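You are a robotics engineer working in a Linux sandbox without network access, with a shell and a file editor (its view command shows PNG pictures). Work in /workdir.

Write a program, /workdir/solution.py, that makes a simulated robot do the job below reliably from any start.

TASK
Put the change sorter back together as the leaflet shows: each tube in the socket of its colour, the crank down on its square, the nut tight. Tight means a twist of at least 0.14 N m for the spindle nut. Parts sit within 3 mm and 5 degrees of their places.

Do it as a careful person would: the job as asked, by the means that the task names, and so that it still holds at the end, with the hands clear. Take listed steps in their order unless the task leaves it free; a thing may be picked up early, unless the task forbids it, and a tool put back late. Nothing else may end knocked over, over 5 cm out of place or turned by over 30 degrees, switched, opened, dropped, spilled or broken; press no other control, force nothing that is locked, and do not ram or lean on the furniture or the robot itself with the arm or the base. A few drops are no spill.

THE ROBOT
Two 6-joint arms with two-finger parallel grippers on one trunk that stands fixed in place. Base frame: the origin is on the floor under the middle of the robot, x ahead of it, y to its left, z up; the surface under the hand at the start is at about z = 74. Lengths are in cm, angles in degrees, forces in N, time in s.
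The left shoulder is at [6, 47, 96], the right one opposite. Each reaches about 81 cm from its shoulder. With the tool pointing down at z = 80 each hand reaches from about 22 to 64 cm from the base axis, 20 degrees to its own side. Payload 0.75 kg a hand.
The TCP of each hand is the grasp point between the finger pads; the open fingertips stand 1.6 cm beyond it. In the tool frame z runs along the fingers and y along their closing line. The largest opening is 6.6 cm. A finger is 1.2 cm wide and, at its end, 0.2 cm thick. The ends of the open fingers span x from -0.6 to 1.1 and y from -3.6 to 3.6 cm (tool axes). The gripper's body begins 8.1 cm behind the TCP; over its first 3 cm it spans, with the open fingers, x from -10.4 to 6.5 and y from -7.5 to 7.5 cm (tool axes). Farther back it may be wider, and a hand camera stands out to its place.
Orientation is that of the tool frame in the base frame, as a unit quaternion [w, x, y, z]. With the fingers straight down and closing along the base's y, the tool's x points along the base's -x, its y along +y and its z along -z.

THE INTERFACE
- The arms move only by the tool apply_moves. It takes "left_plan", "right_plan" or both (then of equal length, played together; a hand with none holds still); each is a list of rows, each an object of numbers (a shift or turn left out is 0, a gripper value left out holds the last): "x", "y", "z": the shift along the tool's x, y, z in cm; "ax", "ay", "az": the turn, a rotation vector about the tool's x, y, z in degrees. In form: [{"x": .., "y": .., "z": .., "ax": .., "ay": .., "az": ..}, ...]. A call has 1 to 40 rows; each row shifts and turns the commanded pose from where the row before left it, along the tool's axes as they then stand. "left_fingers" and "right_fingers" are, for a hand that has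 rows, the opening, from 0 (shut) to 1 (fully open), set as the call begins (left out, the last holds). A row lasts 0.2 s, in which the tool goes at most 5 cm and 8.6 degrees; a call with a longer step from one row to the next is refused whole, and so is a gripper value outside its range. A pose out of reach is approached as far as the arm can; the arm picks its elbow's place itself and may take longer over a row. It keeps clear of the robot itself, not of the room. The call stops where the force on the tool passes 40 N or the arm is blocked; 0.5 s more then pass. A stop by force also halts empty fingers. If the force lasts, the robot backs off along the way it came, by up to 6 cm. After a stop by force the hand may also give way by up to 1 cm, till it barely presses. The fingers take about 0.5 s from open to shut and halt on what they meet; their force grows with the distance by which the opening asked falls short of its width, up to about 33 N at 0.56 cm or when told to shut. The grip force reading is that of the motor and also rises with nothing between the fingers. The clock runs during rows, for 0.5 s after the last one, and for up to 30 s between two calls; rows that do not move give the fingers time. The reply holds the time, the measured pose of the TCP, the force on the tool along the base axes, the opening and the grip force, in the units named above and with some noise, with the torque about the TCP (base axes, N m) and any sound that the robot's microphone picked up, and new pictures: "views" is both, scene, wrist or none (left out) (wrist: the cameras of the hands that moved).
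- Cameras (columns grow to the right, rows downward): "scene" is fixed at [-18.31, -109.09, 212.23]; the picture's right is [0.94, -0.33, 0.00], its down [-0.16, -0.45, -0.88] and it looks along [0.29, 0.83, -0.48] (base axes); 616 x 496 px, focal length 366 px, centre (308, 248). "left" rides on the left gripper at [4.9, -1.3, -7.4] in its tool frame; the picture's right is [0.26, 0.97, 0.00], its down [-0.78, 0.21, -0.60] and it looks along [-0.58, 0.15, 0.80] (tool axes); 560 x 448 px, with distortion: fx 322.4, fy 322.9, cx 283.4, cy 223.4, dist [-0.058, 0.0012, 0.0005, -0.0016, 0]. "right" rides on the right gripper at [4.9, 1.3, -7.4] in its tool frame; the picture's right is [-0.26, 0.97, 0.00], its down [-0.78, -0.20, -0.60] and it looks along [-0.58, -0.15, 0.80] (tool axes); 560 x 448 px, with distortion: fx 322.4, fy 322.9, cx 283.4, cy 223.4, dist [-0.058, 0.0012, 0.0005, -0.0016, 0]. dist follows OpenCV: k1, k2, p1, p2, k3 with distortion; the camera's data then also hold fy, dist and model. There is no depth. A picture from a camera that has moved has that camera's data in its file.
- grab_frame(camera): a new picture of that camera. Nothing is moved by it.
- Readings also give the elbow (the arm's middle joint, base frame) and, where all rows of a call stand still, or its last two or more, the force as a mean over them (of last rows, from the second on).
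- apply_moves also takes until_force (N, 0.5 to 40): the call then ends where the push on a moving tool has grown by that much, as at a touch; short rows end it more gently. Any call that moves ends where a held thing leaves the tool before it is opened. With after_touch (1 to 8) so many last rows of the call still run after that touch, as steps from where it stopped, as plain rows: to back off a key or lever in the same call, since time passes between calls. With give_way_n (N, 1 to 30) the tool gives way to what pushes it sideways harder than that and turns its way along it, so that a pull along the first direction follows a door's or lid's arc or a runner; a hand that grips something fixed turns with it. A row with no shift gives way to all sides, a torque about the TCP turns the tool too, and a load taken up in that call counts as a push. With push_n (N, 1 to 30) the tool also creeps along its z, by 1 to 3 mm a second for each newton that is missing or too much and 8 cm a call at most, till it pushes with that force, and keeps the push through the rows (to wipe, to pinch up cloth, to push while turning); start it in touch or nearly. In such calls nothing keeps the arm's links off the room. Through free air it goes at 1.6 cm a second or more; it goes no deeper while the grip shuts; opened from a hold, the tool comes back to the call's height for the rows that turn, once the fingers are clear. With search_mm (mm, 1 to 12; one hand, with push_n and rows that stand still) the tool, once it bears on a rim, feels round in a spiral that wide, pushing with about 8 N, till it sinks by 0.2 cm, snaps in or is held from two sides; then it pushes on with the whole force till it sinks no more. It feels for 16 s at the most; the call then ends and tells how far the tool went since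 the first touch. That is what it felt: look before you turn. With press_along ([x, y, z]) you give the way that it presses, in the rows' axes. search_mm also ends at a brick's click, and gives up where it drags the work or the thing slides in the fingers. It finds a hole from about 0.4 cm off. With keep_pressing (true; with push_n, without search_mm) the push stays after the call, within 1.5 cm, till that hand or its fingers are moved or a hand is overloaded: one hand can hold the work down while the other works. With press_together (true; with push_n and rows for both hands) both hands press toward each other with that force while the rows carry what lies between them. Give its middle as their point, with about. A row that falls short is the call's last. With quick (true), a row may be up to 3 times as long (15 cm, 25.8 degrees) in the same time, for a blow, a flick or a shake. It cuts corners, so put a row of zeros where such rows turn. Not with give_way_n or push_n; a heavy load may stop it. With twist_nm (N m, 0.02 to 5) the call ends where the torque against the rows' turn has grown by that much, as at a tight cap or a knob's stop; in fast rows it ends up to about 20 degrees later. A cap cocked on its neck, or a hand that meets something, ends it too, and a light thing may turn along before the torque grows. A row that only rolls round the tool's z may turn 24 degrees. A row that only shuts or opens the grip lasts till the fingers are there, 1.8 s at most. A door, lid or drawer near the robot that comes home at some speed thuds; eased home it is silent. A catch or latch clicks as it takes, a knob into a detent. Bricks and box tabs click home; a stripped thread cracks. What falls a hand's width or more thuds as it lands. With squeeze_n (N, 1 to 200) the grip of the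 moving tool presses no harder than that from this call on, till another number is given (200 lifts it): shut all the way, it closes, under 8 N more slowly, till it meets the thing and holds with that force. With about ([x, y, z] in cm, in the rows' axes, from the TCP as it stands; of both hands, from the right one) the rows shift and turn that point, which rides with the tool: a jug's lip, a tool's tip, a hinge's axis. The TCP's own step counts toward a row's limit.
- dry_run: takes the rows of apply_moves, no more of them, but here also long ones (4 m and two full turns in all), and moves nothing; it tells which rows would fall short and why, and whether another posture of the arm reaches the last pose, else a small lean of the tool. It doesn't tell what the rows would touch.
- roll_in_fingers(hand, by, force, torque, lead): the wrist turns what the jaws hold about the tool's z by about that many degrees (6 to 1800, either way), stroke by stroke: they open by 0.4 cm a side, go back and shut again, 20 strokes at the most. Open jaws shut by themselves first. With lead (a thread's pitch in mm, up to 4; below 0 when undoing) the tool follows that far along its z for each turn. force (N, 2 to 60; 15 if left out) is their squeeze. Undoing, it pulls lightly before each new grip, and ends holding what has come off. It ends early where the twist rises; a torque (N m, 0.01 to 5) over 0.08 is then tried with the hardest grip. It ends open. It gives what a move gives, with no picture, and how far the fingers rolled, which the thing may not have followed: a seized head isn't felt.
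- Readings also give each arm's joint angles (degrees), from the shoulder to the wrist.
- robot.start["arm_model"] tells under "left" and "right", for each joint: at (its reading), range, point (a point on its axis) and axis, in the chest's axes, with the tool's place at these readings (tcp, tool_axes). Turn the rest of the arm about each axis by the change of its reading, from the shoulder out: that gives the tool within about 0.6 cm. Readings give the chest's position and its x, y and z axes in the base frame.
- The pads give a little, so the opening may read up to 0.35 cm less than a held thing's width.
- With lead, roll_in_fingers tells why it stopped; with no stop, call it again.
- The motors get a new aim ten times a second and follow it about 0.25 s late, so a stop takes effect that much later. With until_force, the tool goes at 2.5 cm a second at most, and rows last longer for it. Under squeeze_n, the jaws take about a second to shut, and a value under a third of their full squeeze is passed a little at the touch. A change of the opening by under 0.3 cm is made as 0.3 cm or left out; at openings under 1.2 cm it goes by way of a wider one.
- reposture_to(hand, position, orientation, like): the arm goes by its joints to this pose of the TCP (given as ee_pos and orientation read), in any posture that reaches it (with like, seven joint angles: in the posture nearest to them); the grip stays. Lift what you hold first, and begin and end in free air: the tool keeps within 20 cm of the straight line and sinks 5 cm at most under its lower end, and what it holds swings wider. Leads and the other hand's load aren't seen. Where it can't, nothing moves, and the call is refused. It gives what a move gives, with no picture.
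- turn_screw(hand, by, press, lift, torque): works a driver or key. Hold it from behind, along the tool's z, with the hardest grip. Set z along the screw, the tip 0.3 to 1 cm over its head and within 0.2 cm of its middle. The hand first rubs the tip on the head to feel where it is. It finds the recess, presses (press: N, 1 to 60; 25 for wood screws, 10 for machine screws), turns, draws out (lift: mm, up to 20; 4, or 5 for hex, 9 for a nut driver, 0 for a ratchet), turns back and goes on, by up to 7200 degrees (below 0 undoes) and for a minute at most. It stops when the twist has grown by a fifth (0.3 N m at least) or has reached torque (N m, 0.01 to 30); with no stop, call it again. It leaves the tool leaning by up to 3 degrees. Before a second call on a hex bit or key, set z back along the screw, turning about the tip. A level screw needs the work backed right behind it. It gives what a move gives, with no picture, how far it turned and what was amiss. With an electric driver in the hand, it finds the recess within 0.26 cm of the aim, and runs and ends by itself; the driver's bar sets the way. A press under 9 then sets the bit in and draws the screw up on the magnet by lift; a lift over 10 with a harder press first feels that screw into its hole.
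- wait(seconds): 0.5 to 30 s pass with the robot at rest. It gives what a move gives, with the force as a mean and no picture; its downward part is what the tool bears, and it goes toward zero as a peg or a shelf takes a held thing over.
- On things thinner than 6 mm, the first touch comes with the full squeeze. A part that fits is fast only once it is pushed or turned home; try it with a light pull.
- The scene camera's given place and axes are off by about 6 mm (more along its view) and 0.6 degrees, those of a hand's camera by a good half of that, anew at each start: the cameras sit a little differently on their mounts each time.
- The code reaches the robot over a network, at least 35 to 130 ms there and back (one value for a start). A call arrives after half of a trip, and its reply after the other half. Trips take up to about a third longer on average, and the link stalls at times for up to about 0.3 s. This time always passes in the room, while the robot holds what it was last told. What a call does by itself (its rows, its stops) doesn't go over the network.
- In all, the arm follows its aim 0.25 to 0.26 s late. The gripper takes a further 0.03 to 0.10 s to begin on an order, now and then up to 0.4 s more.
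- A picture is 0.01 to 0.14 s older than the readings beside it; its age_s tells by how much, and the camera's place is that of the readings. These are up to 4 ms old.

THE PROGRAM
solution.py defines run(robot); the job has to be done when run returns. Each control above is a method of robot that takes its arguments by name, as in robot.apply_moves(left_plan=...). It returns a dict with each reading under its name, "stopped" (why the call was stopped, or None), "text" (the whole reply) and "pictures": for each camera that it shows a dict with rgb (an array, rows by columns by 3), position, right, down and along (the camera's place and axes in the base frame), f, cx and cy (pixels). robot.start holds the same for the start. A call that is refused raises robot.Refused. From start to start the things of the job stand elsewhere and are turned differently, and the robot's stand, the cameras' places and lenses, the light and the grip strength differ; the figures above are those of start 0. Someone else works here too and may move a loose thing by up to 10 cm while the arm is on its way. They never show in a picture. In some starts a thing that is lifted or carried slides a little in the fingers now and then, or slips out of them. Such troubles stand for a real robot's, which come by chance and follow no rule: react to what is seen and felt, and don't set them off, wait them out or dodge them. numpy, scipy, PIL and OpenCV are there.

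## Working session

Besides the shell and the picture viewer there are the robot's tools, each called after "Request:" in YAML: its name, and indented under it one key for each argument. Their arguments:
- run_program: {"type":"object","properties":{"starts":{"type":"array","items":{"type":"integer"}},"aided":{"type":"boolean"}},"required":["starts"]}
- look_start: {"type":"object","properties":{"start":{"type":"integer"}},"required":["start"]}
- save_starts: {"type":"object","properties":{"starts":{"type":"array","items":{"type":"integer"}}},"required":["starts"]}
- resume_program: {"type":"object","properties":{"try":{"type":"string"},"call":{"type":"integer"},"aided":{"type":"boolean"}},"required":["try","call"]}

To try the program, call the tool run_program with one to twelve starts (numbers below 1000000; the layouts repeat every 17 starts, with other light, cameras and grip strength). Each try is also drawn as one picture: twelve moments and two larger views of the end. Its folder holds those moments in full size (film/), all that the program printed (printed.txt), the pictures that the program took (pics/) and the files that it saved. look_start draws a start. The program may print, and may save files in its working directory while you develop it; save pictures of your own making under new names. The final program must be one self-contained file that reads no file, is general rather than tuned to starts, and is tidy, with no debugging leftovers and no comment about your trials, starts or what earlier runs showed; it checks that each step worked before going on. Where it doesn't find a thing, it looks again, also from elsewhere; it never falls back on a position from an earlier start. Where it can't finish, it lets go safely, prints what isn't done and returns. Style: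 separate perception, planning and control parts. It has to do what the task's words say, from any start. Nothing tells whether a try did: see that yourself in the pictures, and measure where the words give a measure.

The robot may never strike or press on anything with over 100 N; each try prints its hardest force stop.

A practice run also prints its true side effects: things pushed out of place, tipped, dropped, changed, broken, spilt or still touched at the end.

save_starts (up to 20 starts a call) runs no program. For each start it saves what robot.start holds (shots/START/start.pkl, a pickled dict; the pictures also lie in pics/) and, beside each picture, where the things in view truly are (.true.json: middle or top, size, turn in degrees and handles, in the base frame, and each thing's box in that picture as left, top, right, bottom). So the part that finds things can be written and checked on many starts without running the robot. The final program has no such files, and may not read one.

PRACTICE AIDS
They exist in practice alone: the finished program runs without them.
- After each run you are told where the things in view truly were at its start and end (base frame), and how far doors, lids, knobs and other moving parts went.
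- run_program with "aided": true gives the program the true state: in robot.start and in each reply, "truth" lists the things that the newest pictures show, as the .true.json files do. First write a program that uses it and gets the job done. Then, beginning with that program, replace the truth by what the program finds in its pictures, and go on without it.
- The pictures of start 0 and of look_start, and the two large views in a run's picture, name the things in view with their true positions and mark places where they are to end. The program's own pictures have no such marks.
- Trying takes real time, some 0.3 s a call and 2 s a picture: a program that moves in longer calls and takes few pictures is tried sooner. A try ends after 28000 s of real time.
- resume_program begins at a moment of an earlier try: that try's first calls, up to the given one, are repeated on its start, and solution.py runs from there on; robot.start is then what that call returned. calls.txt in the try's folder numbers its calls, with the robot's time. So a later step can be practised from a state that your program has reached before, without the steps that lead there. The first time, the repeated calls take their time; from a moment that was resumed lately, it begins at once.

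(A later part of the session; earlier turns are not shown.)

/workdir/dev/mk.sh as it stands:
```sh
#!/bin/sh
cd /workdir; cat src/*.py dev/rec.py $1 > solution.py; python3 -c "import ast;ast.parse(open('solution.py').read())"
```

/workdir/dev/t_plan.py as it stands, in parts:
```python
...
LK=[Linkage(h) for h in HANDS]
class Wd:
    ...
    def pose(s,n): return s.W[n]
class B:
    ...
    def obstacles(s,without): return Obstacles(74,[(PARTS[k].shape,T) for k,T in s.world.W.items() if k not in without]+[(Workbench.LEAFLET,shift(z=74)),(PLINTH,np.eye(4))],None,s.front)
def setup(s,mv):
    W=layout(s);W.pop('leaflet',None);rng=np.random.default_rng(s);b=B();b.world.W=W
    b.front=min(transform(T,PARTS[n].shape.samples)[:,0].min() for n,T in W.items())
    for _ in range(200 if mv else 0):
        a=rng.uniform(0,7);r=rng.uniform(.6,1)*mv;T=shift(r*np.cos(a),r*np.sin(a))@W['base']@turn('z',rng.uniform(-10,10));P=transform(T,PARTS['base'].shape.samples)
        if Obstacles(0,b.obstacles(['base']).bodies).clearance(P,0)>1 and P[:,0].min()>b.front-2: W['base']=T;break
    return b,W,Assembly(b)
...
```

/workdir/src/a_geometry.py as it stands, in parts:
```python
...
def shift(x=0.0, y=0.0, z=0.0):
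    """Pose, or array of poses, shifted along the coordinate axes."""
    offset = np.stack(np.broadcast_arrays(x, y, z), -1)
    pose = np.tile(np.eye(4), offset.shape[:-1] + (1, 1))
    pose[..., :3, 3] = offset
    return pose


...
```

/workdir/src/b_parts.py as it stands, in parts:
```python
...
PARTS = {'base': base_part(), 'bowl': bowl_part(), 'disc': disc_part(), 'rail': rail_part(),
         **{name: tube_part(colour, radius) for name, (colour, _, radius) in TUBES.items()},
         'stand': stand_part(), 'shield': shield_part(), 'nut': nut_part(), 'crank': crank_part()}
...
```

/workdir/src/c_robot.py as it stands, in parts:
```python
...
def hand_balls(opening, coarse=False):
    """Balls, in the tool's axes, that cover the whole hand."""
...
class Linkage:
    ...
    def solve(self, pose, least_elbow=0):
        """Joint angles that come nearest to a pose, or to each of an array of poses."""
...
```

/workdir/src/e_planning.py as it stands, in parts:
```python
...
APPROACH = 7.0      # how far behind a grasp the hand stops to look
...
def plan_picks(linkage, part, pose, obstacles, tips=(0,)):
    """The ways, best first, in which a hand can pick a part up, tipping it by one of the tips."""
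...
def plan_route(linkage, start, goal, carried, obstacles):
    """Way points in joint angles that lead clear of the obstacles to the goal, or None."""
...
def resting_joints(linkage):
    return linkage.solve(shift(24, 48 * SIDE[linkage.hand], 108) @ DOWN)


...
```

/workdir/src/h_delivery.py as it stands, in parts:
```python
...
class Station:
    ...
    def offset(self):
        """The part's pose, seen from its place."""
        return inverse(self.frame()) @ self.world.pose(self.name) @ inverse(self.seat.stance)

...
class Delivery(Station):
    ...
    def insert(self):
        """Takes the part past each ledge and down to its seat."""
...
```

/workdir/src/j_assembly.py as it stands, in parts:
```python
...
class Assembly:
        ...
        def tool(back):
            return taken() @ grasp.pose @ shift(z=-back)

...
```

```bash
cd /workdir; cat dev/e22.py; cat dev/rec.py; cat dev/sm.sh; cat src/i_tightening.py
```

```text
# dev: full job with made-up drops for start numbers 100..299; goes on after a tube, shield or rail fails
import re as _re
_S=int(_re.search(r'start(\d+)',_os.getcwd()).group(1))
_rng=np.random.default_rng(_S);_drops={};_skip=set()
if 100<=_S<300:
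    for _n in SEATS:
        if _rng.random()<(0.35 if 'tube' in _n else 0.65):
            _u=_rng.random();_drops[_n]=5 if _u<.3 else 7+int(_rng.integers(4,12)) if _u<.9 else 7+int(_rng.integers(12,25))
_send0=Arm._send
def _send(self,rows,**o):
    held=_G['job'].bench.held(self.hand) if 'job' in _G else []
    if held and held[0] in _drops and len(rows)>3:
        name=held[0];d=_drops[name]
        if d>=len(rows): _drops[name]-=len(rows)
        else:
            del _drops[name]
            _send0(self,rows[:max(d,1)],**o)
            self.note(self.robot.apply_moves(**{self.hand+'_plan':[{}],self.hand+'_fingers':min((self.opening+1.0)/6.6,1)}))
            self.take_over();self.shut();note('DROP',name,_G['job'].world.pose(name)[:3,3],self.opening)
            raise Trouble('made-up drop')
    _send0(self,rows,**o)
Arm._send=_send
_missing0=Workbench.missing
Workbench.missing=lambda s:[n for n in _missing0(s) if n not in _skip]
_fit0=Assembly.fit
def _fit(self,name):
    try: _fit0(self,name)
    except Defeat as e:
        note('DEFEAT',name,e)
        if not (100<=_S<300) or name in('bowl','disc','crank','nut'): raise
        _skip.add(name);self.bench.vision.searches.pop(name,None);self.bench.vision.last_poses.pop(name,None)
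Assembly.fit=_fit
RESUME={}
def run(robot):
    try:
        if robot.start['clock']>5:
            r,n,todo,lost=RESUME[_S];_drops.clear()
            j=begin(robot,(r,n));j.bench.vision.searches={}
            for a in j.bench.arms.values(): a.take_over()
            j.recover()
            try:
                for n in todo: j.fit(n);checkpoint('done '+n)
            except (Trouble,Defeat) as e: note('TROUBLE',e)
            j.withdraw()
        else:
            j=begin(robot);note('drops',_drops);note('UNDONE',j.run())
    except Exception: note(_tb.format_exc())

# ---- dev only: recorder, checkpoints
import pickle as _pk, time as _tm, os as _os, glob as _gl, traceback as _tb, copy as _cp
np.set_printoptions(precision=2,suppress=True,linewidth=200)
class Rec:
    def __init__(s,robot):
        s._r=robot;s.Refused=robot.Refused;s.start=robot.start;s.n=0;s.f=open('rec.pkl','wb');s.t0=_tm.time();s._put('start',{},robot.start)
    def _put(s,name,kw,r):
        r=dict(r);s.clock=r.get('clock',0);s.last=r
        if r.get('pictures'): r['pictures']={k:{**v,'rgb':cv2.imencode('.png',v['rgb'],[cv2.IMWRITE_PNG_COMPRESSION,1])[1]} for k,v in r['pictures'].items()}
        _pk.dump((name,kw,r,_tm.time()-s.t0),s.f);s.f.flush()
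    def note(s,tag,x): _pk.dump(('note',tag,x,_tm.time()-s.t0),s.f);s.f.flush()
    def __getattr__(s,name):
        def call(**kw):
            s.n+=1;r=getattr(s._r,name)(**kw);s._put(name,kw,r);return r
        return call
_G={}
def _fmt(x):
    if isinstance(x,np.ndarray) and x.shape==(6,): return '[%.2f %.2f %.2f | %.1f %.1f %.1f]'%(*x[:3],*np.degrees(x[3:]))
    return '%.2f'%x if isinstance(x,float) else str(x)
def note(*a):
    r=_G['robot'];open('log.txt','a').write('%3d %4.0f '%(r.n,r.clock)+' '.join(map(_fmt,a))+'\n')
def _plain(o,skip=()):
    return {k:v for k,v in o.__dict__.items() if k not in skip}
def _state():
    j=_G['job'];b=j.bench;w=b.world
    return dict(world=_plain(w,['linkages']),errors={h:w.linkages[h].errors for h in HANDS},vision=_plain(b.vision,['world','lenses','log','searches']),
      lenses={h:_plain(b.vision.lenses[h]) for h in HANDS},arms={h:_plain(b.arms[h],['robot','on_reply','nominal','reply']) for h in HANDS},
      bench=_plain(b,['robot','world','vision','arms','pictures']),job=_plain(j,['bench','world']))
def _restore(robot,S):
    class R0: pass
    r0=R0();r0.start=dict(robot.start);r0.start['pictures']={h:dict(f=1,cx=1,cy=1,rgb=np.zeros((2,2,3))) for h in HANDS}
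    b=Workbench(r0);j=Assembly(b);b.robot=robot;w=b.world;w.__dict__.update(S['world']);b.vision.__dict__.update(S['vision']);b.__dict__.update(S['bench']);j.__dict__.update(S['job'])
    for h in HANDS: w.linkages[h].errors=S['errors'][h];b.vision.lenses[h].__dict__.update(S['lenses'][h]);b.arms[h].__dict__.update(S['arms'][h]);b.arms[h].robot=robot
    return j
def checkpoint(tag):
    r=_G['robot'];_pk.dump(_state(),open('cp_%d.pkl'%r.n,'wb'));note('CHECKPOINT',tag)
_look0=Workbench.look
def _look(self,*hands):
    self.vision.log=[];r=_look0(self,*hands);rb=_G['robot'];w=self.world
    rb.note('look',dict(n=rb.n,state=_state(),log=[(h,n,tuple(s)) for h,n,s in self.vision.log]))
    open('looks.txt','a').write('%3d '%rb.n+' '.join('%s:%s %.2f/%.2f/%.2f%s'%(h[0],n[:4],s.shown,s.edges,s.colours,'' if is_good(s) else '!') for h,n,s in self.vision.log)+'\n')
    return r
Workbench.look=_look
def begin(robot,resume=None):
    robot=_G['robot']=Rec(robot)
    if resume:
        robot.n=resume[1];j=_restore(robot,_pk.load(open(_gl.glob('/workdir/runs/%s*'%resume[0])[0]+'/cp_%d.pkl'%resume[1],'rb')))
    else: j=Assembly(Workbench(robot))
    _G['job']=j;return j
#!/bin/sh
# usage: sm.sh runprefix : notable lines of each log
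for d in /workdir/runs/$1*; do echo "== $d $(tail -1 $d/log.txt | cut -c1-100)"; grep -E "rouble|TROUBLE|lose|False|Error|table|twists|cut short" $d/log.txt | cut -c1-130; done


# =============================================================================
# Control: running the nut down and tightening it
# =============================================================================

class Tightening(Station):
    """Turns the nut in strokes about the spindle. The pads slip on it, so that the squeeze limits the twist."""

    LIGHT_SQUEEZE, FIRM_SQUEEZES = 3, (18, 20, 24, 24, HARDEST, HARDEST, HARDEST)
    WANTED_TWIST, LEAST_TWIST = 0.23, 0.18      # N m, over what the arm's friction gives
    OPENING, HEADROOM = 4.2, 0.1
    ROUNDS = 40

    def __init__(self, bench):
        super().__init__(bench, 'nut', SEATS['nut'], dict.fromkeys(HANDS, PARTS['nut'].grasps))
        if np.isinf(self.cost):
            raise Defeat('no hand can turn the nut')
        self.stages = np.arange(8, min(self.span, 56) + 1, 8)
        self.advance = THREAD_PITCH * self.span / 360
        self.idle_twist = None

    def remaining(self):
        """How far the nut still has to go down."""
        return self.height() + self.seat.thread

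    def tools(self, angles, lift=0.0):
        """Poses of the tool round the nut, at these angles of the stroke."""
        return self.tool_at(self.height() + self.HEADROOM + lift, turn('z', -np.asarray(angles)))

    def look(self, slide):
        """Looks at the nut, which may have gone down that far, and at what may have turned with it."""
        self.world.loosen('nut', covariance((0, 0, slide), 0))
        self.world.loosen('disc', covariance(0, (0, 0, 5)))
        self.world.loosen('base', on_table(0.2, 2))
        super().look(slide)
        if self.bench.vision.misses['nut'] >= 2:
            raise Trouble('the nut is not on the spindle')

    def approach(self):
        """Brings the open fingers round the nut."""
        bench = self.bench
        bench.make_way(self.hand, self.ahead())
        if not bench.travel(self.hand, self.linkage.solve(self.tools(0) @ shift(z=-APPROACH)), self.OPENING):
            raise Trouble('no way to the nut')
        self.watch()
        self.look(0.2)
        bench.glide(self.hand, self.tools(0) @ shift(z=-2.5))
        self.look(0.1)
        bench.glide(self.hand, self.tools(0), 0.8, learn=False)

    def sweep(self, end, lift=0.0, **options):
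        """Swings the hand about the spindle to this angle of the stroke; tells if nothing stopped it."""
        start = self.span / 2 - yaw_of(self.grip() @ inverse(self.tools(self.span / 2))
                                       @ self.world.pose(self.hand) @ inverse(self.grip()))
        step = np.interp(180 - lean_of(self.grip()), [0, 45], [7.5, 5])
        angles = np.linspace(start, end, int(abs(end - start) / step) + 2)[1:]
        path = self.bench.reach(self.hand, self.tools(angles, lift * (angles != end)))
        try:
            self.arm.follow(path, **options)
        except Trouble:
            return False
        return True

    def take_hold(self, squeeze):
        """Shuts the fingers at the start of the stroke, until they are found to be on the nut."""
        for _ in range(3):
            if gap(self.world.pose(self.hand), self.tools(0))[0] > 0.25:
                self.bench.glide(self.hand, self.tools(0), learn=False)
            self.arm.shut(squeeze)
            if -0.35 < self.arm.opening - self.grasp.width < 0.15:
                return
            note('missed nut', self.arm.opening)
            self.arm.set_fingers(self.OPENING)
            self.bench.glide(self.hand, self.tools(0, 1.5), 0.5)
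            self.look(0.2)
        raise Trouble('the fingers miss the nut')

    def swing_back(self):
        """Opens the fingers and takes them back to the start of the stroke."""
        self.arm.set_fingers(self.OPENING)
        if not self.sweep(0, 0.25):
            note('swing back stopped')
            self.look(0.2)
            self.sweep(0, 0.25)

    def light_strokes(self, count):
        """Runs the nut down, with a look after every second stroke and after any that went amiss."""
        for index in range(count):
            self.take_hold(self.LIGHT_SQUEEZE)
            held = self.sweep(self.span, learn=False, relax=False) and self.arm.opening > self.grasp.width - 0.35
            self.swing_back()
            note('stroke', held)
            if not held or (count - index) % 2:
                self.look(0.1)

    def feel_centre(self):
        """Takes it that a firm squeeze has drawn the nut midway between the pads."""
        held = self.world.pose('nut', self.hand)
        across = adjoint(held)[1]
        miss = transform(held, PARTS['nut'].shape.centre[None])[0, 1]
        note('centre', miss)
        self.world.loosen('base', on_table(0.1, 0.3))
        self.world.observe(self.hand, 'nut', shift(y=-miss) @ held, np.outer(across, across) / 0.04 ** 2)

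    def twists(self, idle=0.0):
        """Turns the hand stage by stage until its twist is enough, and back; returns the twist at each stage."""
        twists = []
        for angle in self.stages:
            if max(twists, default=0) >= self.WANTED_TWIST or not self.sweep(angle, learn=False, relax=False):
                break
            twists.append(self.arm.twist() - idle)
        note('twists', np.array([*twists, 0, 0][:9] if len(twists) == 6 else twists), idle)
        self.swing_back()
        return twists or [0]

    def firm_stroke(self, squeeze):
        """One short stroke with a firm squeeze; returns the greatest twist that the nut took."""
        if self.idle_twist is None:
            self.idle_twist = np.median(self.twists())
        self.take_hold(squeeze)
        self.feel_centre()
        twist = max(self.twists(self.idle_twist))
        self.look(0.15)
        if self.bench.vision.misses['base']:
            raise Trouble('the base has turned with the nut')
        return twist

    def run(self):
        """Runs the nut down with a light squeeze, and squeezes harder each time it goes no further."""
        self.approach()
        twists, free = [], True
        for _ in range(self.ROUNDS):
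            before = self.remaining()
            if free:
                strokes = int(np.clip((before + 0.05) / self.advance + 1, 1, 400 / self.span))
                self.light_strokes(strokes)
                free = self.remaining() > 0.02 and before - self.remaining() > 0.3 * strokes * self.advance
            else:
                twists.append(self.firm_stroke(self.FIRM_SQUEEZES[len(twists)]))
                free = twists[-1] < self.LEAST_TWIST
                if free and self.remaining() > 0.1:
                    twists = []
            note('strokes', free, self.remaining(), np.array(twists))
            if sum(twist >= self.WANTED_TWIST for twist in twists) >= 2 or len(twists) == len(self.FIRM_SQUEEZES):
                break
        self.bench.back_off(self.hand)
        if self.remaining() > 0.2 or max(twists, default=0) < self.LEAST_TWIST:
            raise Trouble('the nut is not tight')
```

```bash
cd /workdir; cat > /tmp/r.py <<'EOF'
import sys;sys.path.insert(0,'/workdir/dev')
from t_plan import *
b,W,job=setup(3,0);ob=b.obstacles([]);L=LK[0]
for n in ('quarter tube','bowl','nut','rail'):
  for L in LK:
    ps=plan_picks(L,PARTS[n],W[n],b.obstacles([n]))
    if not ps: continue
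    p=ps[0];goal=L.solve(W[n]@p.offset@p.grasp.pose@shift(z=-APPROACH));t0=time.time()
    r=plan_route(L,resting_joints(L),goal,hand_balls(p.grasp.opening),ob);print(n,L.hand,None if r is None else [L.tool(j)[:3,3] for j in r],time.time()-t0)
EOF
python3 /tmp/r.py; cat dev/t_fall.py | head -30
```

```text
quarter tube left [array([ 24.,  48., 108.]), array([32.69,  4.16, 88.58]), array([32.69,  4.16, 88.58])] 0.2627716064453125
quarter tube right [array([ 24., -48., 108.]), array([32.16,  2.93, 88.49]), array([32.16,  2.93, 88.49])] 0.25646495819091797
bowl right [array([ 24., -48., 108.]), array([ 45.24, -21.52,  84.4 ]), array([ 45.24, -21.52,  84.4 ])] 0.272768497467041
nut right [array([ 24., -48., 108.]), array([ 36.06, -22.45,  83.1 ]), array([ 36.06, -22.45,  83.1 ])] 0.27965235710144043
rail left [array([ 24.,  48., 108.]), array([49.39, 34.38, 83.3 ]), array([49.39, 34.38, 83.3 ])] 0.28250789642333984
from lib import *
LK=[Linkage(h) for h in HANDS];rng=np.random.default_rng(0)
def scene(s,name):
    W=layout(s);W.pop('leaflet',None);home=W[name]
    for n in SEATS:
        if n==name: break
        W[n]=W[SEATS[n].host]@SEATS[n].pose
    return W,home,Obstacles(74,[(PARTS[k].shape,T) for k,T in W.items() if k!=name]+[(Workbench.LEAFLET,shift(z=74)),(PLINTH,np.eye(4))])
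def fallen(s,name,roll):
    W,home,ob=scene(s,name);sh=PARTS[name].shape
    while True:
        xy=home[:2,3]+rng.uniform(0,1)*(W['base'][:2,3]-home[:2,3])+rng.normal(0,5,2)
        T=shift(*xy,74)@turn('z',rng.uniform(0,360))@sh.resting([roll])[0]
        P=transform(T,sh.samples)
        if Obstacles(0,ob.bodies).clearance(P,0)>0 and P[:,0].min()>20: return W,T,ob
if __name__=='__main__':
  for name,roll in eval(sys.argv[1]):
    o=[];t=time.time()
    for s in list(range(17))*int(sys.argv[2]):
        W,T,ob=fallen(s,name,roll);seat=SEATS[name];task=(LK,PARTS[name],T,W[seat.host],seat,ob)
        d=plan_transfer(*task);r=plan_righting(LK,PARTS[name]._replace(grasps=[*PARTS[name].grasps,*PARTS[name].righting.grasps]),T,ob,rng)
        o.append((d.cost,r.cost*(-1 if r.hand and lean_of(r.seat.stance)>60 else 1)))
    o=np.array(o);print(name,roll,'direct %.2f right %.2f any %.2f'%(*np.isfinite(o).mean(0),np.isfinite(o).any(1).mean()),np.round(o.T,0),'%.1fs'%((time.time()-t)/len(o)),flush=True)
```

```bash
cd /workdir; sh dev/mk.sh dev/e22.py; wc -l solution.py; df -h /workdir | tail -1
```

```text
2637 solution.py
/dev/vda        252G  9.9G   72G  13% /
```

Request:
run_program:
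  starts: [324,325,326,327,328,329,330,331,332,333,335,337]

```text
start 324: the program ran to its end; ended at 1717 s after 727 calls; force stops 0; side effects: none; picture: runs/038_start324/film.png
truly, at the start (base frame, cm): change sorter base middle [54.0, -0.4, 83.5], turned -6.0 degrees; dime tube middle [38.5, 35.0, 77.7], turned 16.0 degrees; penny tube middle [46.9, 41.7, 77.7], turned 174.0 degrees; nickel tube middle [51.2, 20.0, 77.7], turned -97.0 degrees; quarter tube middle [33.8, 2.6, 77.7], turned -138.0 degrees; front shield middle [69.4, 20.8, 78.2], turned -74.0 degrees; coin rail middle [36.2, 16.2, 74.8], turned -180.0 degrees; hopper bowl middle [52.9, -22.4, 75.9], turned -163.0 degrees; pocket disc middle [51.7, -44.9, 76.7], turned 21.0 degrees; hand crank middle [32.3, -17.6, 75.6], turned -24.0 degrees; spindle nut middle [41.3, -15.3, 74.7], turned 109.0 degrees
truly, at the end (base frame, cm): change sorter base middle [54.1, 0.0, 83.5], turned -6.0 degrees; dime tube middle [48.0, -4.7, 79.7], turned 36.0 degrees; penny tube middle [51.6, -5.1, 79.7], turned 48.0 degrees; front shield middle [53.3, -7.9, 79.8], turned 174.0 degrees; coin rail middle [53.4, -6.2, 84.6], turned -6.0 degrees; hopper bowl middle [54.2, 1.2, 87.7], turned -8.0 degrees; pocket disc middle [54.3, 1.6, 89.0], turned -35.0 degrees; hand crank middle [53.7, 0.9, 92.5], turned -125.0 degrees; spindle nut middle [54.3, 1.6, 92.5], turned 151.0 degrees

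start 325: the program ran to its end; ended at 1159 s after 505 calls; force stops 0; side effects: none; picture: runs/038_start325/film.png
truly, at the start (base frame, cm): change sorter base middle [40.4, -5.1, 83.5], turned -173.0 degrees; dime tube middle [30.9, 28.4, 77.7], turned -133.0 degrees; penny tube middle [48.9, 8.5, 77.7], turned 119.0 degrees; nickel tube middle [21.4, 16.9, 77.7], turned -89.0 degrees; quarter tube middle [37.5, 10.4, 77.7], turned -168.0 degrees; front shield middle [53.0, 22.7, 78.2], turned -108.0 degrees; coin rail middle [40.3, 32.5, 74.8], turned 92.0 degrees; hopper bowl middle [49.4, -24.7, 75.9], turned -86.0 degrees; pocket disc middle [33.8, -40.5, 76.7], turned -114.0 degrees; hand crank middle [26.9, -22.4, 75.6], turned -13.0 degrees; spindle nut middle [58.4, -40.4, 74.7], turned -163.0 degrees; shield stand middle [53.1, 22.7, 75.1], turned -108.0 degrees
truly, at the end (base frame, cm): change sorter base middle [42.0, -7.6, 83.5], turned 177.0 degrees; dime tube middle [47.9, -2.6, 79.7], turned 12.0 degrees; penny tube middle [44.4, -2.4, 79.7], turned 87.0 degrees; nickel tube middle [40.6, -2.2, 79.7], turned -46.0 degrees; quarter tube middle [36.7, -2.0, 79.7], turned -126.0 degrees; front shield middle [42.5, 0.4, 79.8], turned -3.0 degrees; coin rail middle [42.4, -1.4, 84.6], turned 177.0 degrees; hopper bowl middle [42.0, -8.9, 87.7], turned 177.0 degrees; pocket disc middle [42.0, -9.3, 89.0], turned 132.0 degrees; hand crank middle [41.4, -9.9, 92.5], turned -138.0 degrees; spindle nut middle [42.0, -9.3, 92.5], turned -59.0 degrees

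start 326: the program ran to its end; ended at 1174 s after 457 calls; force stops 0; side effects: none; picture: runs/038_start326/film.png
truly, at the start (base frame, cm): change sorter base middle [52.5, 6.2, 83.5], turned -96.0 degrees; dime tube middle [39.3, 18.9, 77.7], turned 33.0 degrees; penny tube middle [34.3, 28.5, 77.7], turned 148.0 degrees; nickel tube middle [29.4, 38.4, 77.7], turned -18.0 degrees; quarter tube middle [32.7, 4.0, 77.7], turned -27.0 degrees; front shield middle [58.9, 29.8, 78.2], turned -99.0 degrees; coin rail middle [47.0, 34.2, 74.8], turned 89.0 degrees; hopper bowl middle [49.1, -18.2, 75.9], turned -143.0 degrees; pocket disc middle [55.4, -35.3, 76.7], turned 17.0 degrees; hand crank middle [30.8, 16.1, 75.6], turned 111.0 degrees; spindle nut middle [35.9, -22.6, 74.7], turned -17.0 degrees; shield stand middle [59.0, 29.8, 75.1], turned -99.0 degrees; leaflet middle [76.1, -11.3, 87.3], turned -94.0 degrees
truly, at the end (base frame, cm): change sorter base middle [52.5, 6.3, 83.5], turned -96.0 degrees; dime tube middle [47.8, 12.4, 79.7], turned -75.0 degrees; penny tube middle [47.5, 8.8, 79.7], turned 68.0 degrees; nickel tube middle [47.1, 5.1, 79.7], turned -145.0 degrees; quarter tube middle [46.6, 1.3, 79.7], turned -16.0 degrees; front shield middle [44.6, 7.1, 79.8], turned -96.0 degrees; coin rail middle [46.4, 6.9, 84.6], turned -96.0 degrees; hopper bowl middle [53.9, 6.1, 87.7], turned -96.0 degrees; pocket disc middle [54.2, 6.0, 89.0], turned -36.0 degrees; hand crank middle [54.9, 5.5, 92.5], turned -35.0 degrees; spindle nut middle [54.2, 6.1, 92.5], turned 77.0 degrees

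start 327: the program ran to its end; ended at 1098 s after 429 calls; force stops 0; side effects: none; picture: runs/038_start327/film.png
truly, at the start (base frame, cm): change sorter base middle [46.5, 0.8, 83.5], turned -173.0 degrees; dime tube middle [36.4, 36.2, 77.7], turned -144.0 degrees; penny tube middle [30.2, -2.9, 77.7], turned -97.0 degrees; nickel tube middle [36.2, 30.6, 77.7], turned 151.0 degrees; quarter tube middle [34.2, 15.2, 77.7], turned 10.0 degrees; front shield middle [58.6, 29.2, 78.2], turned -61.0 degrees; coin rail middle [43.7, 26.0, 74.8], turned 80.0 degrees; hopper bowl middle [51.8, -23.5, 75.9], turned -51.0 degrees; pocket disc middle [46.2, -43.9, 76.7], turned 15.0 degrees; hand crank middle [31.9, -25.3, 75.6], turned -116.0 degrees; spindle nut middle [57.2, -40.7, 74.7], turned -107.0 degrees; shield stand middle [58.7, 29.3, 75.1], turned -61.0 degrees
truly, at the end (base frame, cm): change sorter base middle [46.5, 0.8, 83.5], turned -173.0 degrees; dime tube middle [51.4, 6.7, 79.7], turned -17.0 degrees; penny tube middle [47.8, 6.2, 79.7], turned -118.0 degrees; nickel tube middle [44.2, 5.8, 79.7], turned -32.0 degrees; quarter tube middle [40.3, 5.3, 79.7], turned 121.0 degrees; front shield middle [45.6, 8.6, 79.8], turned 7.0 degrees; coin rail middle [45.7, 6.8, 84.6], turned -173.0 degrees; hopper bowl middle [46.7, -0.5, 87.7], turned -174.0 degrees; pocket disc middle [46.7, -0.9, 89.0], turned -38.0 degrees; hand crank middle [47.1, -0.3, 92.5], turned 51.0 degrees; spindle nut middle [46.7, -0.9, 92.5], turned 65.0 degrees

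start 328: the program ran to its end; ended at 1318 s after 552 calls; force stops 0; side effects: none; picture: runs/038_start328/film.png
truly, at the start (base frame, cm): change sorter base middle [46.8, -5.0, 83.5], turned -90.0 degrees; dime tube middle [42.0, 7.7, 77.7], turned -76.0 degrees; penny tube middle [33.1, -6.9, 77.7], turned 59.0 degrees; nickel tube middle [29.7, 0.4, 77.7], turned 13.0 degrees; quarter tube middle [44.9, 42.1, 77.7], turned -72.0 degrees; front shield middle [46.3, 19.0, 78.2], turned -110.0 degrees; coin rail middle [35.5, 16.7, 74.8], turned -83.0 degrees; hopper bowl middle [56.9, -27.3, 75.9], turned 56.0 degrees; pocket disc middle [59.3, -46.1, 76.7], turned 177.0 degrees; hand crank middle [31.3, -21.5, 75.6], turned 55.0 degrees; spindle nut middle [42.0, -31.4, 74.7], turned -11.0 degrees; shield stand middle [46.4, 19.0, 75.1], turned -110.0 degrees
truly, at the end (base frame, cm): change sorter base middle [46.8, -5.0, 83.5], turned -90.0 degrees; dime tube middle [41.5, 0.6, 79.7], turned -88.0 degrees; penny tube middle [41.6, -2.9, 79.7], turned 46.0 degrees; nickel tube middle [41.5, -6.5, 79.7], turned 88.0 degrees; quarter tube middle [41.5, -10.5, 79.7], turned 137.0 degrees; front shield middle [38.9, -5.0, 79.8], turned -90.0 degrees; coin rail middle [40.6, -4.9, 84.6], turned -90.0 degrees; hopper bowl middle [48.1, -5.0, 87.7], turned -89.0 degrees; pocket disc middle [48.5, -4.9, 89.0], turned -120.0 degrees; hand crank middle [48.0, -5.6, 92.5], turned -120.0 degrees

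start 329: the program ran to its end; ended at 1462 s after 643 calls; force stops 0; side effects: none; picture: runs/038_start329/film.png
truly, at the start (base frame, cm): change sorter base middle [56.8, 0.0, 83.5], turned -90.0 degrees; dime tube middle [43.4, -10.4, 77.7], turned -178.0 degrees; penny tube middle [49.9, 38.5, 77.7], turned 105.0 degrees; nickel tube middle [79.7, 30.7, 77.7], turned 90.0 degrees; quarter tube middle [44.3, 8.5, 77.7], turned 69.0 degrees; front shield middle [62.0, 24.8, 78.2], turned -102.0 degrees; coin rail middle [46.1, 24.2, 74.8], turned -47.0 degrees; hopper bowl middle [57.0, -21.1, 75.9], turned -86.0 degrees; pocket disc middle [48.0, -39.8, 76.7], turned -18.0 degrees; hand crank middle [42.3, -29.5, 75.6], turned 169.0 degrees; spindle nut middle [39.1, -5.3, 74.7], turned 161.0 degrees
truly, at the end (base frame, cm): change sorter base middle [56.8, 0.0, 83.5], turned -90.0 degrees; dime tube middle [51.4, 5.7, 79.7], turned 124.0 degrees; penny tube middle [51.5, 2.1, 79.7], turned 117.0 degrees; nickel tube middle [51.5, -1.7, 79.7], turned 75.0 degrees; quarter tube middle [51.4, -5.6, 79.7], turned 88.0 degrees; front shield middle [48.9, 0.1, 79.8], turned -90.0 degrees; coin rail middle [50.6, 0.0, 84.6], turned -90.0 degrees; hopper bowl middle [58.0, 0.1, 87.7], turned -91.0 degrees; pocket disc middle [58.6, 0.0, 89.0], turned -58.0 degrees; hand crank middle [57.9, -0.4, 92.5], turned -147.0 degrees; spindle nut middle [58.5, 0.0, 92.5], turned 153.0 degrees

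start 330: the program ran to its end; ended at 1227 s after 474 calls; force stops 0; side effects: none; picture: runs/038_start330/film.png
truly, at the start (base frame, cm): change sorter base middle [46.0, 2.3, 83.5], turned -86.0 degrees; dime tube middle [29.9, 31.3, 77.7], turned 167.0 degrees; penny tube middle [51.0, 29.9, 77.7], turned -18.0 degrees; nickel tube middle [32.1, 21.6, 77.7], turned -146.0 degrees; quarter tube middle [50.6, 43.5, 77.7], turned -39.0 degrees; front shield middle [62.1, 26.9, 78.2], turned -64.0 degrees; coin rail middle [42.3, 25.4, 74.8], turned -94.0 degrees; hopper bowl middle [41.8, -20.8, 75.9], turned 121.0 degrees; pocket disc middle [59.7, -34.0, 76.7], turned 85.0 degrees; hand crank middle [36.6, -37.0, 75.6], turned -76.0 degrees; spindle nut middle [28.9, -6.1, 74.7], turned 80.0 degrees; shield stand middle [62.2, 27.0, 75.1], turned -64.0 degrees
truly, at the end (base frame, cm): change sorter base middle [46.0, 2.3, 83.5], turned -86.0 degrees; dime tube middle [40.3, 7.6, 79.7], turned -116.0 degrees; penny tube middle [40.6, 3.9, 79.7], turned -42.0 degrees; nickel tube middle [40.9, 0.3, 79.7], turned 121.0 degrees; quarter tube middle [41.1, -3.6, 79.7], turned -165.0 degrees; front shield middle [38.1, 1.7, 79.8], turned -86.0 degrees; coin rail middle [39.9, 1.8, 84.6], turned -85.0 degrees; hopper bowl middle [47.3, 2.4, 87.7], turned -86.0 degrees; pocket disc middle [47.7, 2.4, 89.0], turned 65.0 degrees; hand crank middle [48.1, 3.1, 92.5], turned 64.0 degrees

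start 331: the program ran to its end; ended at 1352 s after 594 calls; force stops 0; side effects: none; picture: runs/038_start331/film.png
truly, at the start (base frame, cm): change sorter base middle [56.6, -4.2, 83.5], turned -112.0 degrees; dime tube middle [42.5, 19.1, 77.7], turned -168.0 degrees; penny tube middle [50.3, 36.9, 77.7], turned 16.0 degrees; nickel tube middle [33.2, 23.4, 77.7], turned 123.0 degrees; quarter tube middle [61.1, 25.5, 77.7], turned -97.0 degrees; front shield middle [68.1, 18.1, 78.2], turned -95.0 degrees; coin rail middle [36.6, 1.6, 74.8], turned -72.0 degrees; hopper bowl middle [58.9, -37.9, 75.9], turned 150.0 degrees; pocket disc middle [37.9, -35.8, 76.7], turned -169.0 degrees; hand crank middle [34.7, -17.3, 75.6], turned 97.0 degrees; spindle nut middle [40.3, -25.9, 74.7], turned -167.0 degrees; shield stand middle [68.3, 18.1, 75.1], turned -95.0 degrees
truly, at the end (base frame, cm): change sorter base middle [56.6, -4.4, 83.5], turned -113.0 degrees; dime tube middle [53.9, 2.8, 79.7], turned -36.0 degrees; penny tube middle [52.5, -0.4, 79.7], turned 80.0 degrees; nickel tube middle [51.0, -3.9, 79.7], turned -21.0 degrees; quarter tube middle [49.5, -7.5, 79.7], turned -109.0 degrees; coin rail middle [50.9, -2.0, 84.6], turned -113.0 degrees; hopper bowl middle [57.7, -4.9, 87.7], turned -114.0 degrees; pocket disc middle [58.1, -5.0, 89.0], turned -52.0 degrees; hand crank middle [57.3, -5.5, 92.5], turned -142.0 degrees

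start 332: the program ran to its end; ended at 1898 s after 857 calls; force stops 0; side effects: none; picture: runs/038_start332/film.png
truly, at the start (base frame, cm): change sorter base middle [49.1, 1.9, 83.5], turned -45.0 degrees; dime tube middle [61.8, 18.6, 77.7], turned -48.0 degrees; penny tube middle [30.7, 13.4, 77.7], turned -175.0 degrees; nickel tube middle [28.1, 18.5, 77.7], turned -120.0 degrees; quarter tube middle [28.8, 5.7, 77.7], turned -121.0 degrees; front shield middle [55.1, 28.2, 78.2], turned -90.0 degrees; coin rail middle [42.9, 25.3, 74.8], turned 126.0 degrees; hopper bowl middle [52.7, -21.0, 75.9], turned -103.0 degrees; pocket disc middle [51.5, -46.1, 76.7], turned 33.0 degrees; hand crank middle [39.6, -24.7, 75.6], turned -86.0 degrees; spindle nut middle [50.3, -32.4, 74.7], turned -156.0 degrees; shield stand middle [55.2, 28.2, 75.1], turned -90.0 degrees
truly, at the end (base frame, cm): change sorter base middle [49.1, 1.7, 83.5], turned -45.0 degrees; dime tube middle [41.3, 1.9, 79.7], turned -50.0 degrees; penny tube middle [43.9, -0.6, 79.7], turned 171.0 degrees; nickel tube middle [46.5, -3.2, 79.7], turned 152.0 degrees; quarter tube middle [49.3, -5.9, 79.7], turned -62.0 degrees; front shield middle [43.5, -3.8, 79.8], turned -45.0 degrees; coin rail middle [44.7, -2.7, 84.6], turned -45.0 degrees; hopper bowl middle [50.0, 2.6, 87.7], turned -45.0 degrees; pocket disc middle [50.3, 2.9, 89.0], turned 169.0 degrees; hand crank middle [50.4, 3.7, 92.5], turned 84.0 degrees; spindle nut middle [50.3, 2.9, 92.4], turned -98.0 degrees
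Stopped: the nut could not be fitted.

start 333: the program ran to its end; ended at 1206 s after 515 calls; force stops 0; side effects: none; picture: runs/038_start333/film.png
truly, at the start (base frame, cm): change sorter base middle [50.5, -0.3, 83.5], turned -86.0 degrees; dime tube middle [35.7, 6.1, 77.7], turned 157.0 degrees; penny tube middle [40.9, -16.4, 77.7], turned 82.0 degrees; nickel tube middle [37.0, 10.9, 77.7], turned 72.0 degrees; quarter tube middle [35.5, 22.6, 77.7], turned 106.0 degrees; front shield middle [54.2, 21.3, 78.2], turned -84.0 degrees; coin rail middle [44.7, 22.3, 74.8], turned 84.0 degrees; hopper bowl middle [53.0, -21.0, 75.9], turned -76.0 degrees; pocket disc middle [56.4, -36.2, 76.7], turned -63.0 degrees; hand crank middle [39.8, -37.4, 75.6], turned 79.0 degrees; spindle nut middle [33.4, -12.3, 74.7], turned -180.0 degrees; shield stand middle [54.4, 21.3, 75.1], turned -84.0 degrees
truly, at the end (base frame, cm): change sorter base middle [50.5, -0.3, 83.5], turned -87.0 degrees; dime tube middle [44.8, 5.0, 79.7], turned 132.0 degrees; penny tube middle [45.1, 1.4, 79.7], turned 113.0 degrees; nickel tube middle [45.3, -2.3, 79.7], turned 11.0 degrees; quarter tube middle [45.6, -6.2, 79.7], turned -11.0 degrees; front shield middle [42.6, -0.8, 79.8], turned -87.0 degrees; coin rail middle [44.4, -0.6, 84.6], turned -87.0 degrees; hopper bowl middle [51.7, -0.2, 87.7], turned -87.0 degrees; pocket disc middle [52.2, -0.1, 89.0], turned 51.0 degrees; hand crank middle [51.7, -0.8, 92.5], turned -124.0 degrees; spindle nut middle [52.2, -0.2, 92.5], turned -51.0 degrees

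start 335: the program ran to its end; ended at 1269 s after 500 calls; force stops 0; side effects: none; picture: runs/038_start335/film.png
truly, at the start (base frame, cm): change sorter base middle [54.9, 11.9, 83.5], turned -112.0 degrees; dime tube middle [33.5, 39.8, 77.7], turned 34.0 degrees; penny tube middle [35.8, 25.6, 77.7], turned -10.0 degrees; nickel tube middle [35.4, 30.7, 77.7], turned -52.0 degrees; quarter tube middle [37.8, 15.4, 77.7], turned -177.0 degrees; front shield middle [66.5, 37.0, 78.2], turned -115.0 degrees; coin rail middle [45.9, 40.0, 74.8], turned -115.0 degrees; hopper bowl middle [51.0, -14.8, 75.9], turned -81.0 degrees; pocket disc middle [50.3, -30.0, 76.7], turned -46.0 degrees; hand crank middle [38.7, -12.4, 75.6], turned 101.0 degrees; spindle nut middle [45.4, -4.4, 74.7], turned -94.0 degrees
truly, at the end (base frame, cm): change sorter base middle [54.9, 11.9, 83.5], turned -112.0 degrees; dime tube middle [52.1, 19.1, 79.7], turned 73.0 degrees; penny tube middle [50.8, 15.8, 79.7], turned 103.0 degrees; nickel tube middle [49.4, 12.4, 79.7], turned 14.0 degrees; quarter tube middle [47.8, 8.7, 79.7], turned 131.0 degrees; front shield middle [47.6, 14.9, 79.8], turned 68.0 degrees; coin rail middle [49.1, 14.2, 84.6], turned -112.0 degrees; hopper bowl middle [56.0, 11.5, 87.7], turned -113.0 degrees; pocket disc middle [56.4, 11.2, 89.0], turned -39.0 degrees; hand crank middle [55.8, 11.7, 92.5], turned 141.0 degrees; spindle nut middle [56.5, 11.3, 92.5], turned -51.0 degrees

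start 337: the program ran to its end; ended at 1233 s after 525 calls; force stops 0; side effects: none; picture: runs/038_start337/film.png
truly, at the start (base frame, cm): change sorter base middle [54.9, -3.0, 83.5], turned -95.0 degrees; penny tube middle [35.7, 40.5, 77.7], turned 107.0 degrees; nickel tube middle [39.1, 9.3, 77.7], turned -42.0 degrees; quarter tube middle [32.2, 13.0, 77.7], turned -52.0 degrees; front shield middle [63.4, 17.5, 78.2], turned -97.0 degrees; coin rail middle [46.2, 24.9, 74.8], turned -69.0 degrees; hopper bowl middle [47.2, -24.5, 75.9], turned -38.0 degrees; pocket disc middle [59.6, -40.9, 76.7], turned -95.0 degrees; hand crank middle [43.3, -43.1, 75.6], turned -43.0 degrees; spindle nut middle [38.5, -6.6, 74.7], turned -63.0 degrees; shield stand middle [63.5, 17.5, 75.1], turned -97.0 degrees
truly, at the end (base frame, cm): change sorter base middle [54.8, -3.0, 83.5], turned -95.0 degrees; dime tube middle [50.1, 3.1, 79.7], turned -117.0 degrees; penny tube middle [49.7, -0.4, 79.7], turned -169.0 degrees; nickel tube middle [49.5, -4.2, 79.7], turned 25.0 degrees; quarter tube middle [49.0, -8.0, 79.7], turned -40.0 degrees; front shield middle [47.0, -2.2, 79.8], turned -96.0 degrees; coin rail middle [48.7, -2.3, 84.6], turned -96.0 degrees; hopper bowl middle [56.1, -3.1, 87.7], turned -96.0 degrees; pocket disc middle [56.5, -3.1, 89.0], turned -124.0 degrees; hand crank middle [56.1, -3.7, 92.5], turned -124.0 degrees; spindle nut middle [56.5, -3.1, 92.5], turned 29.0 degrees
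```

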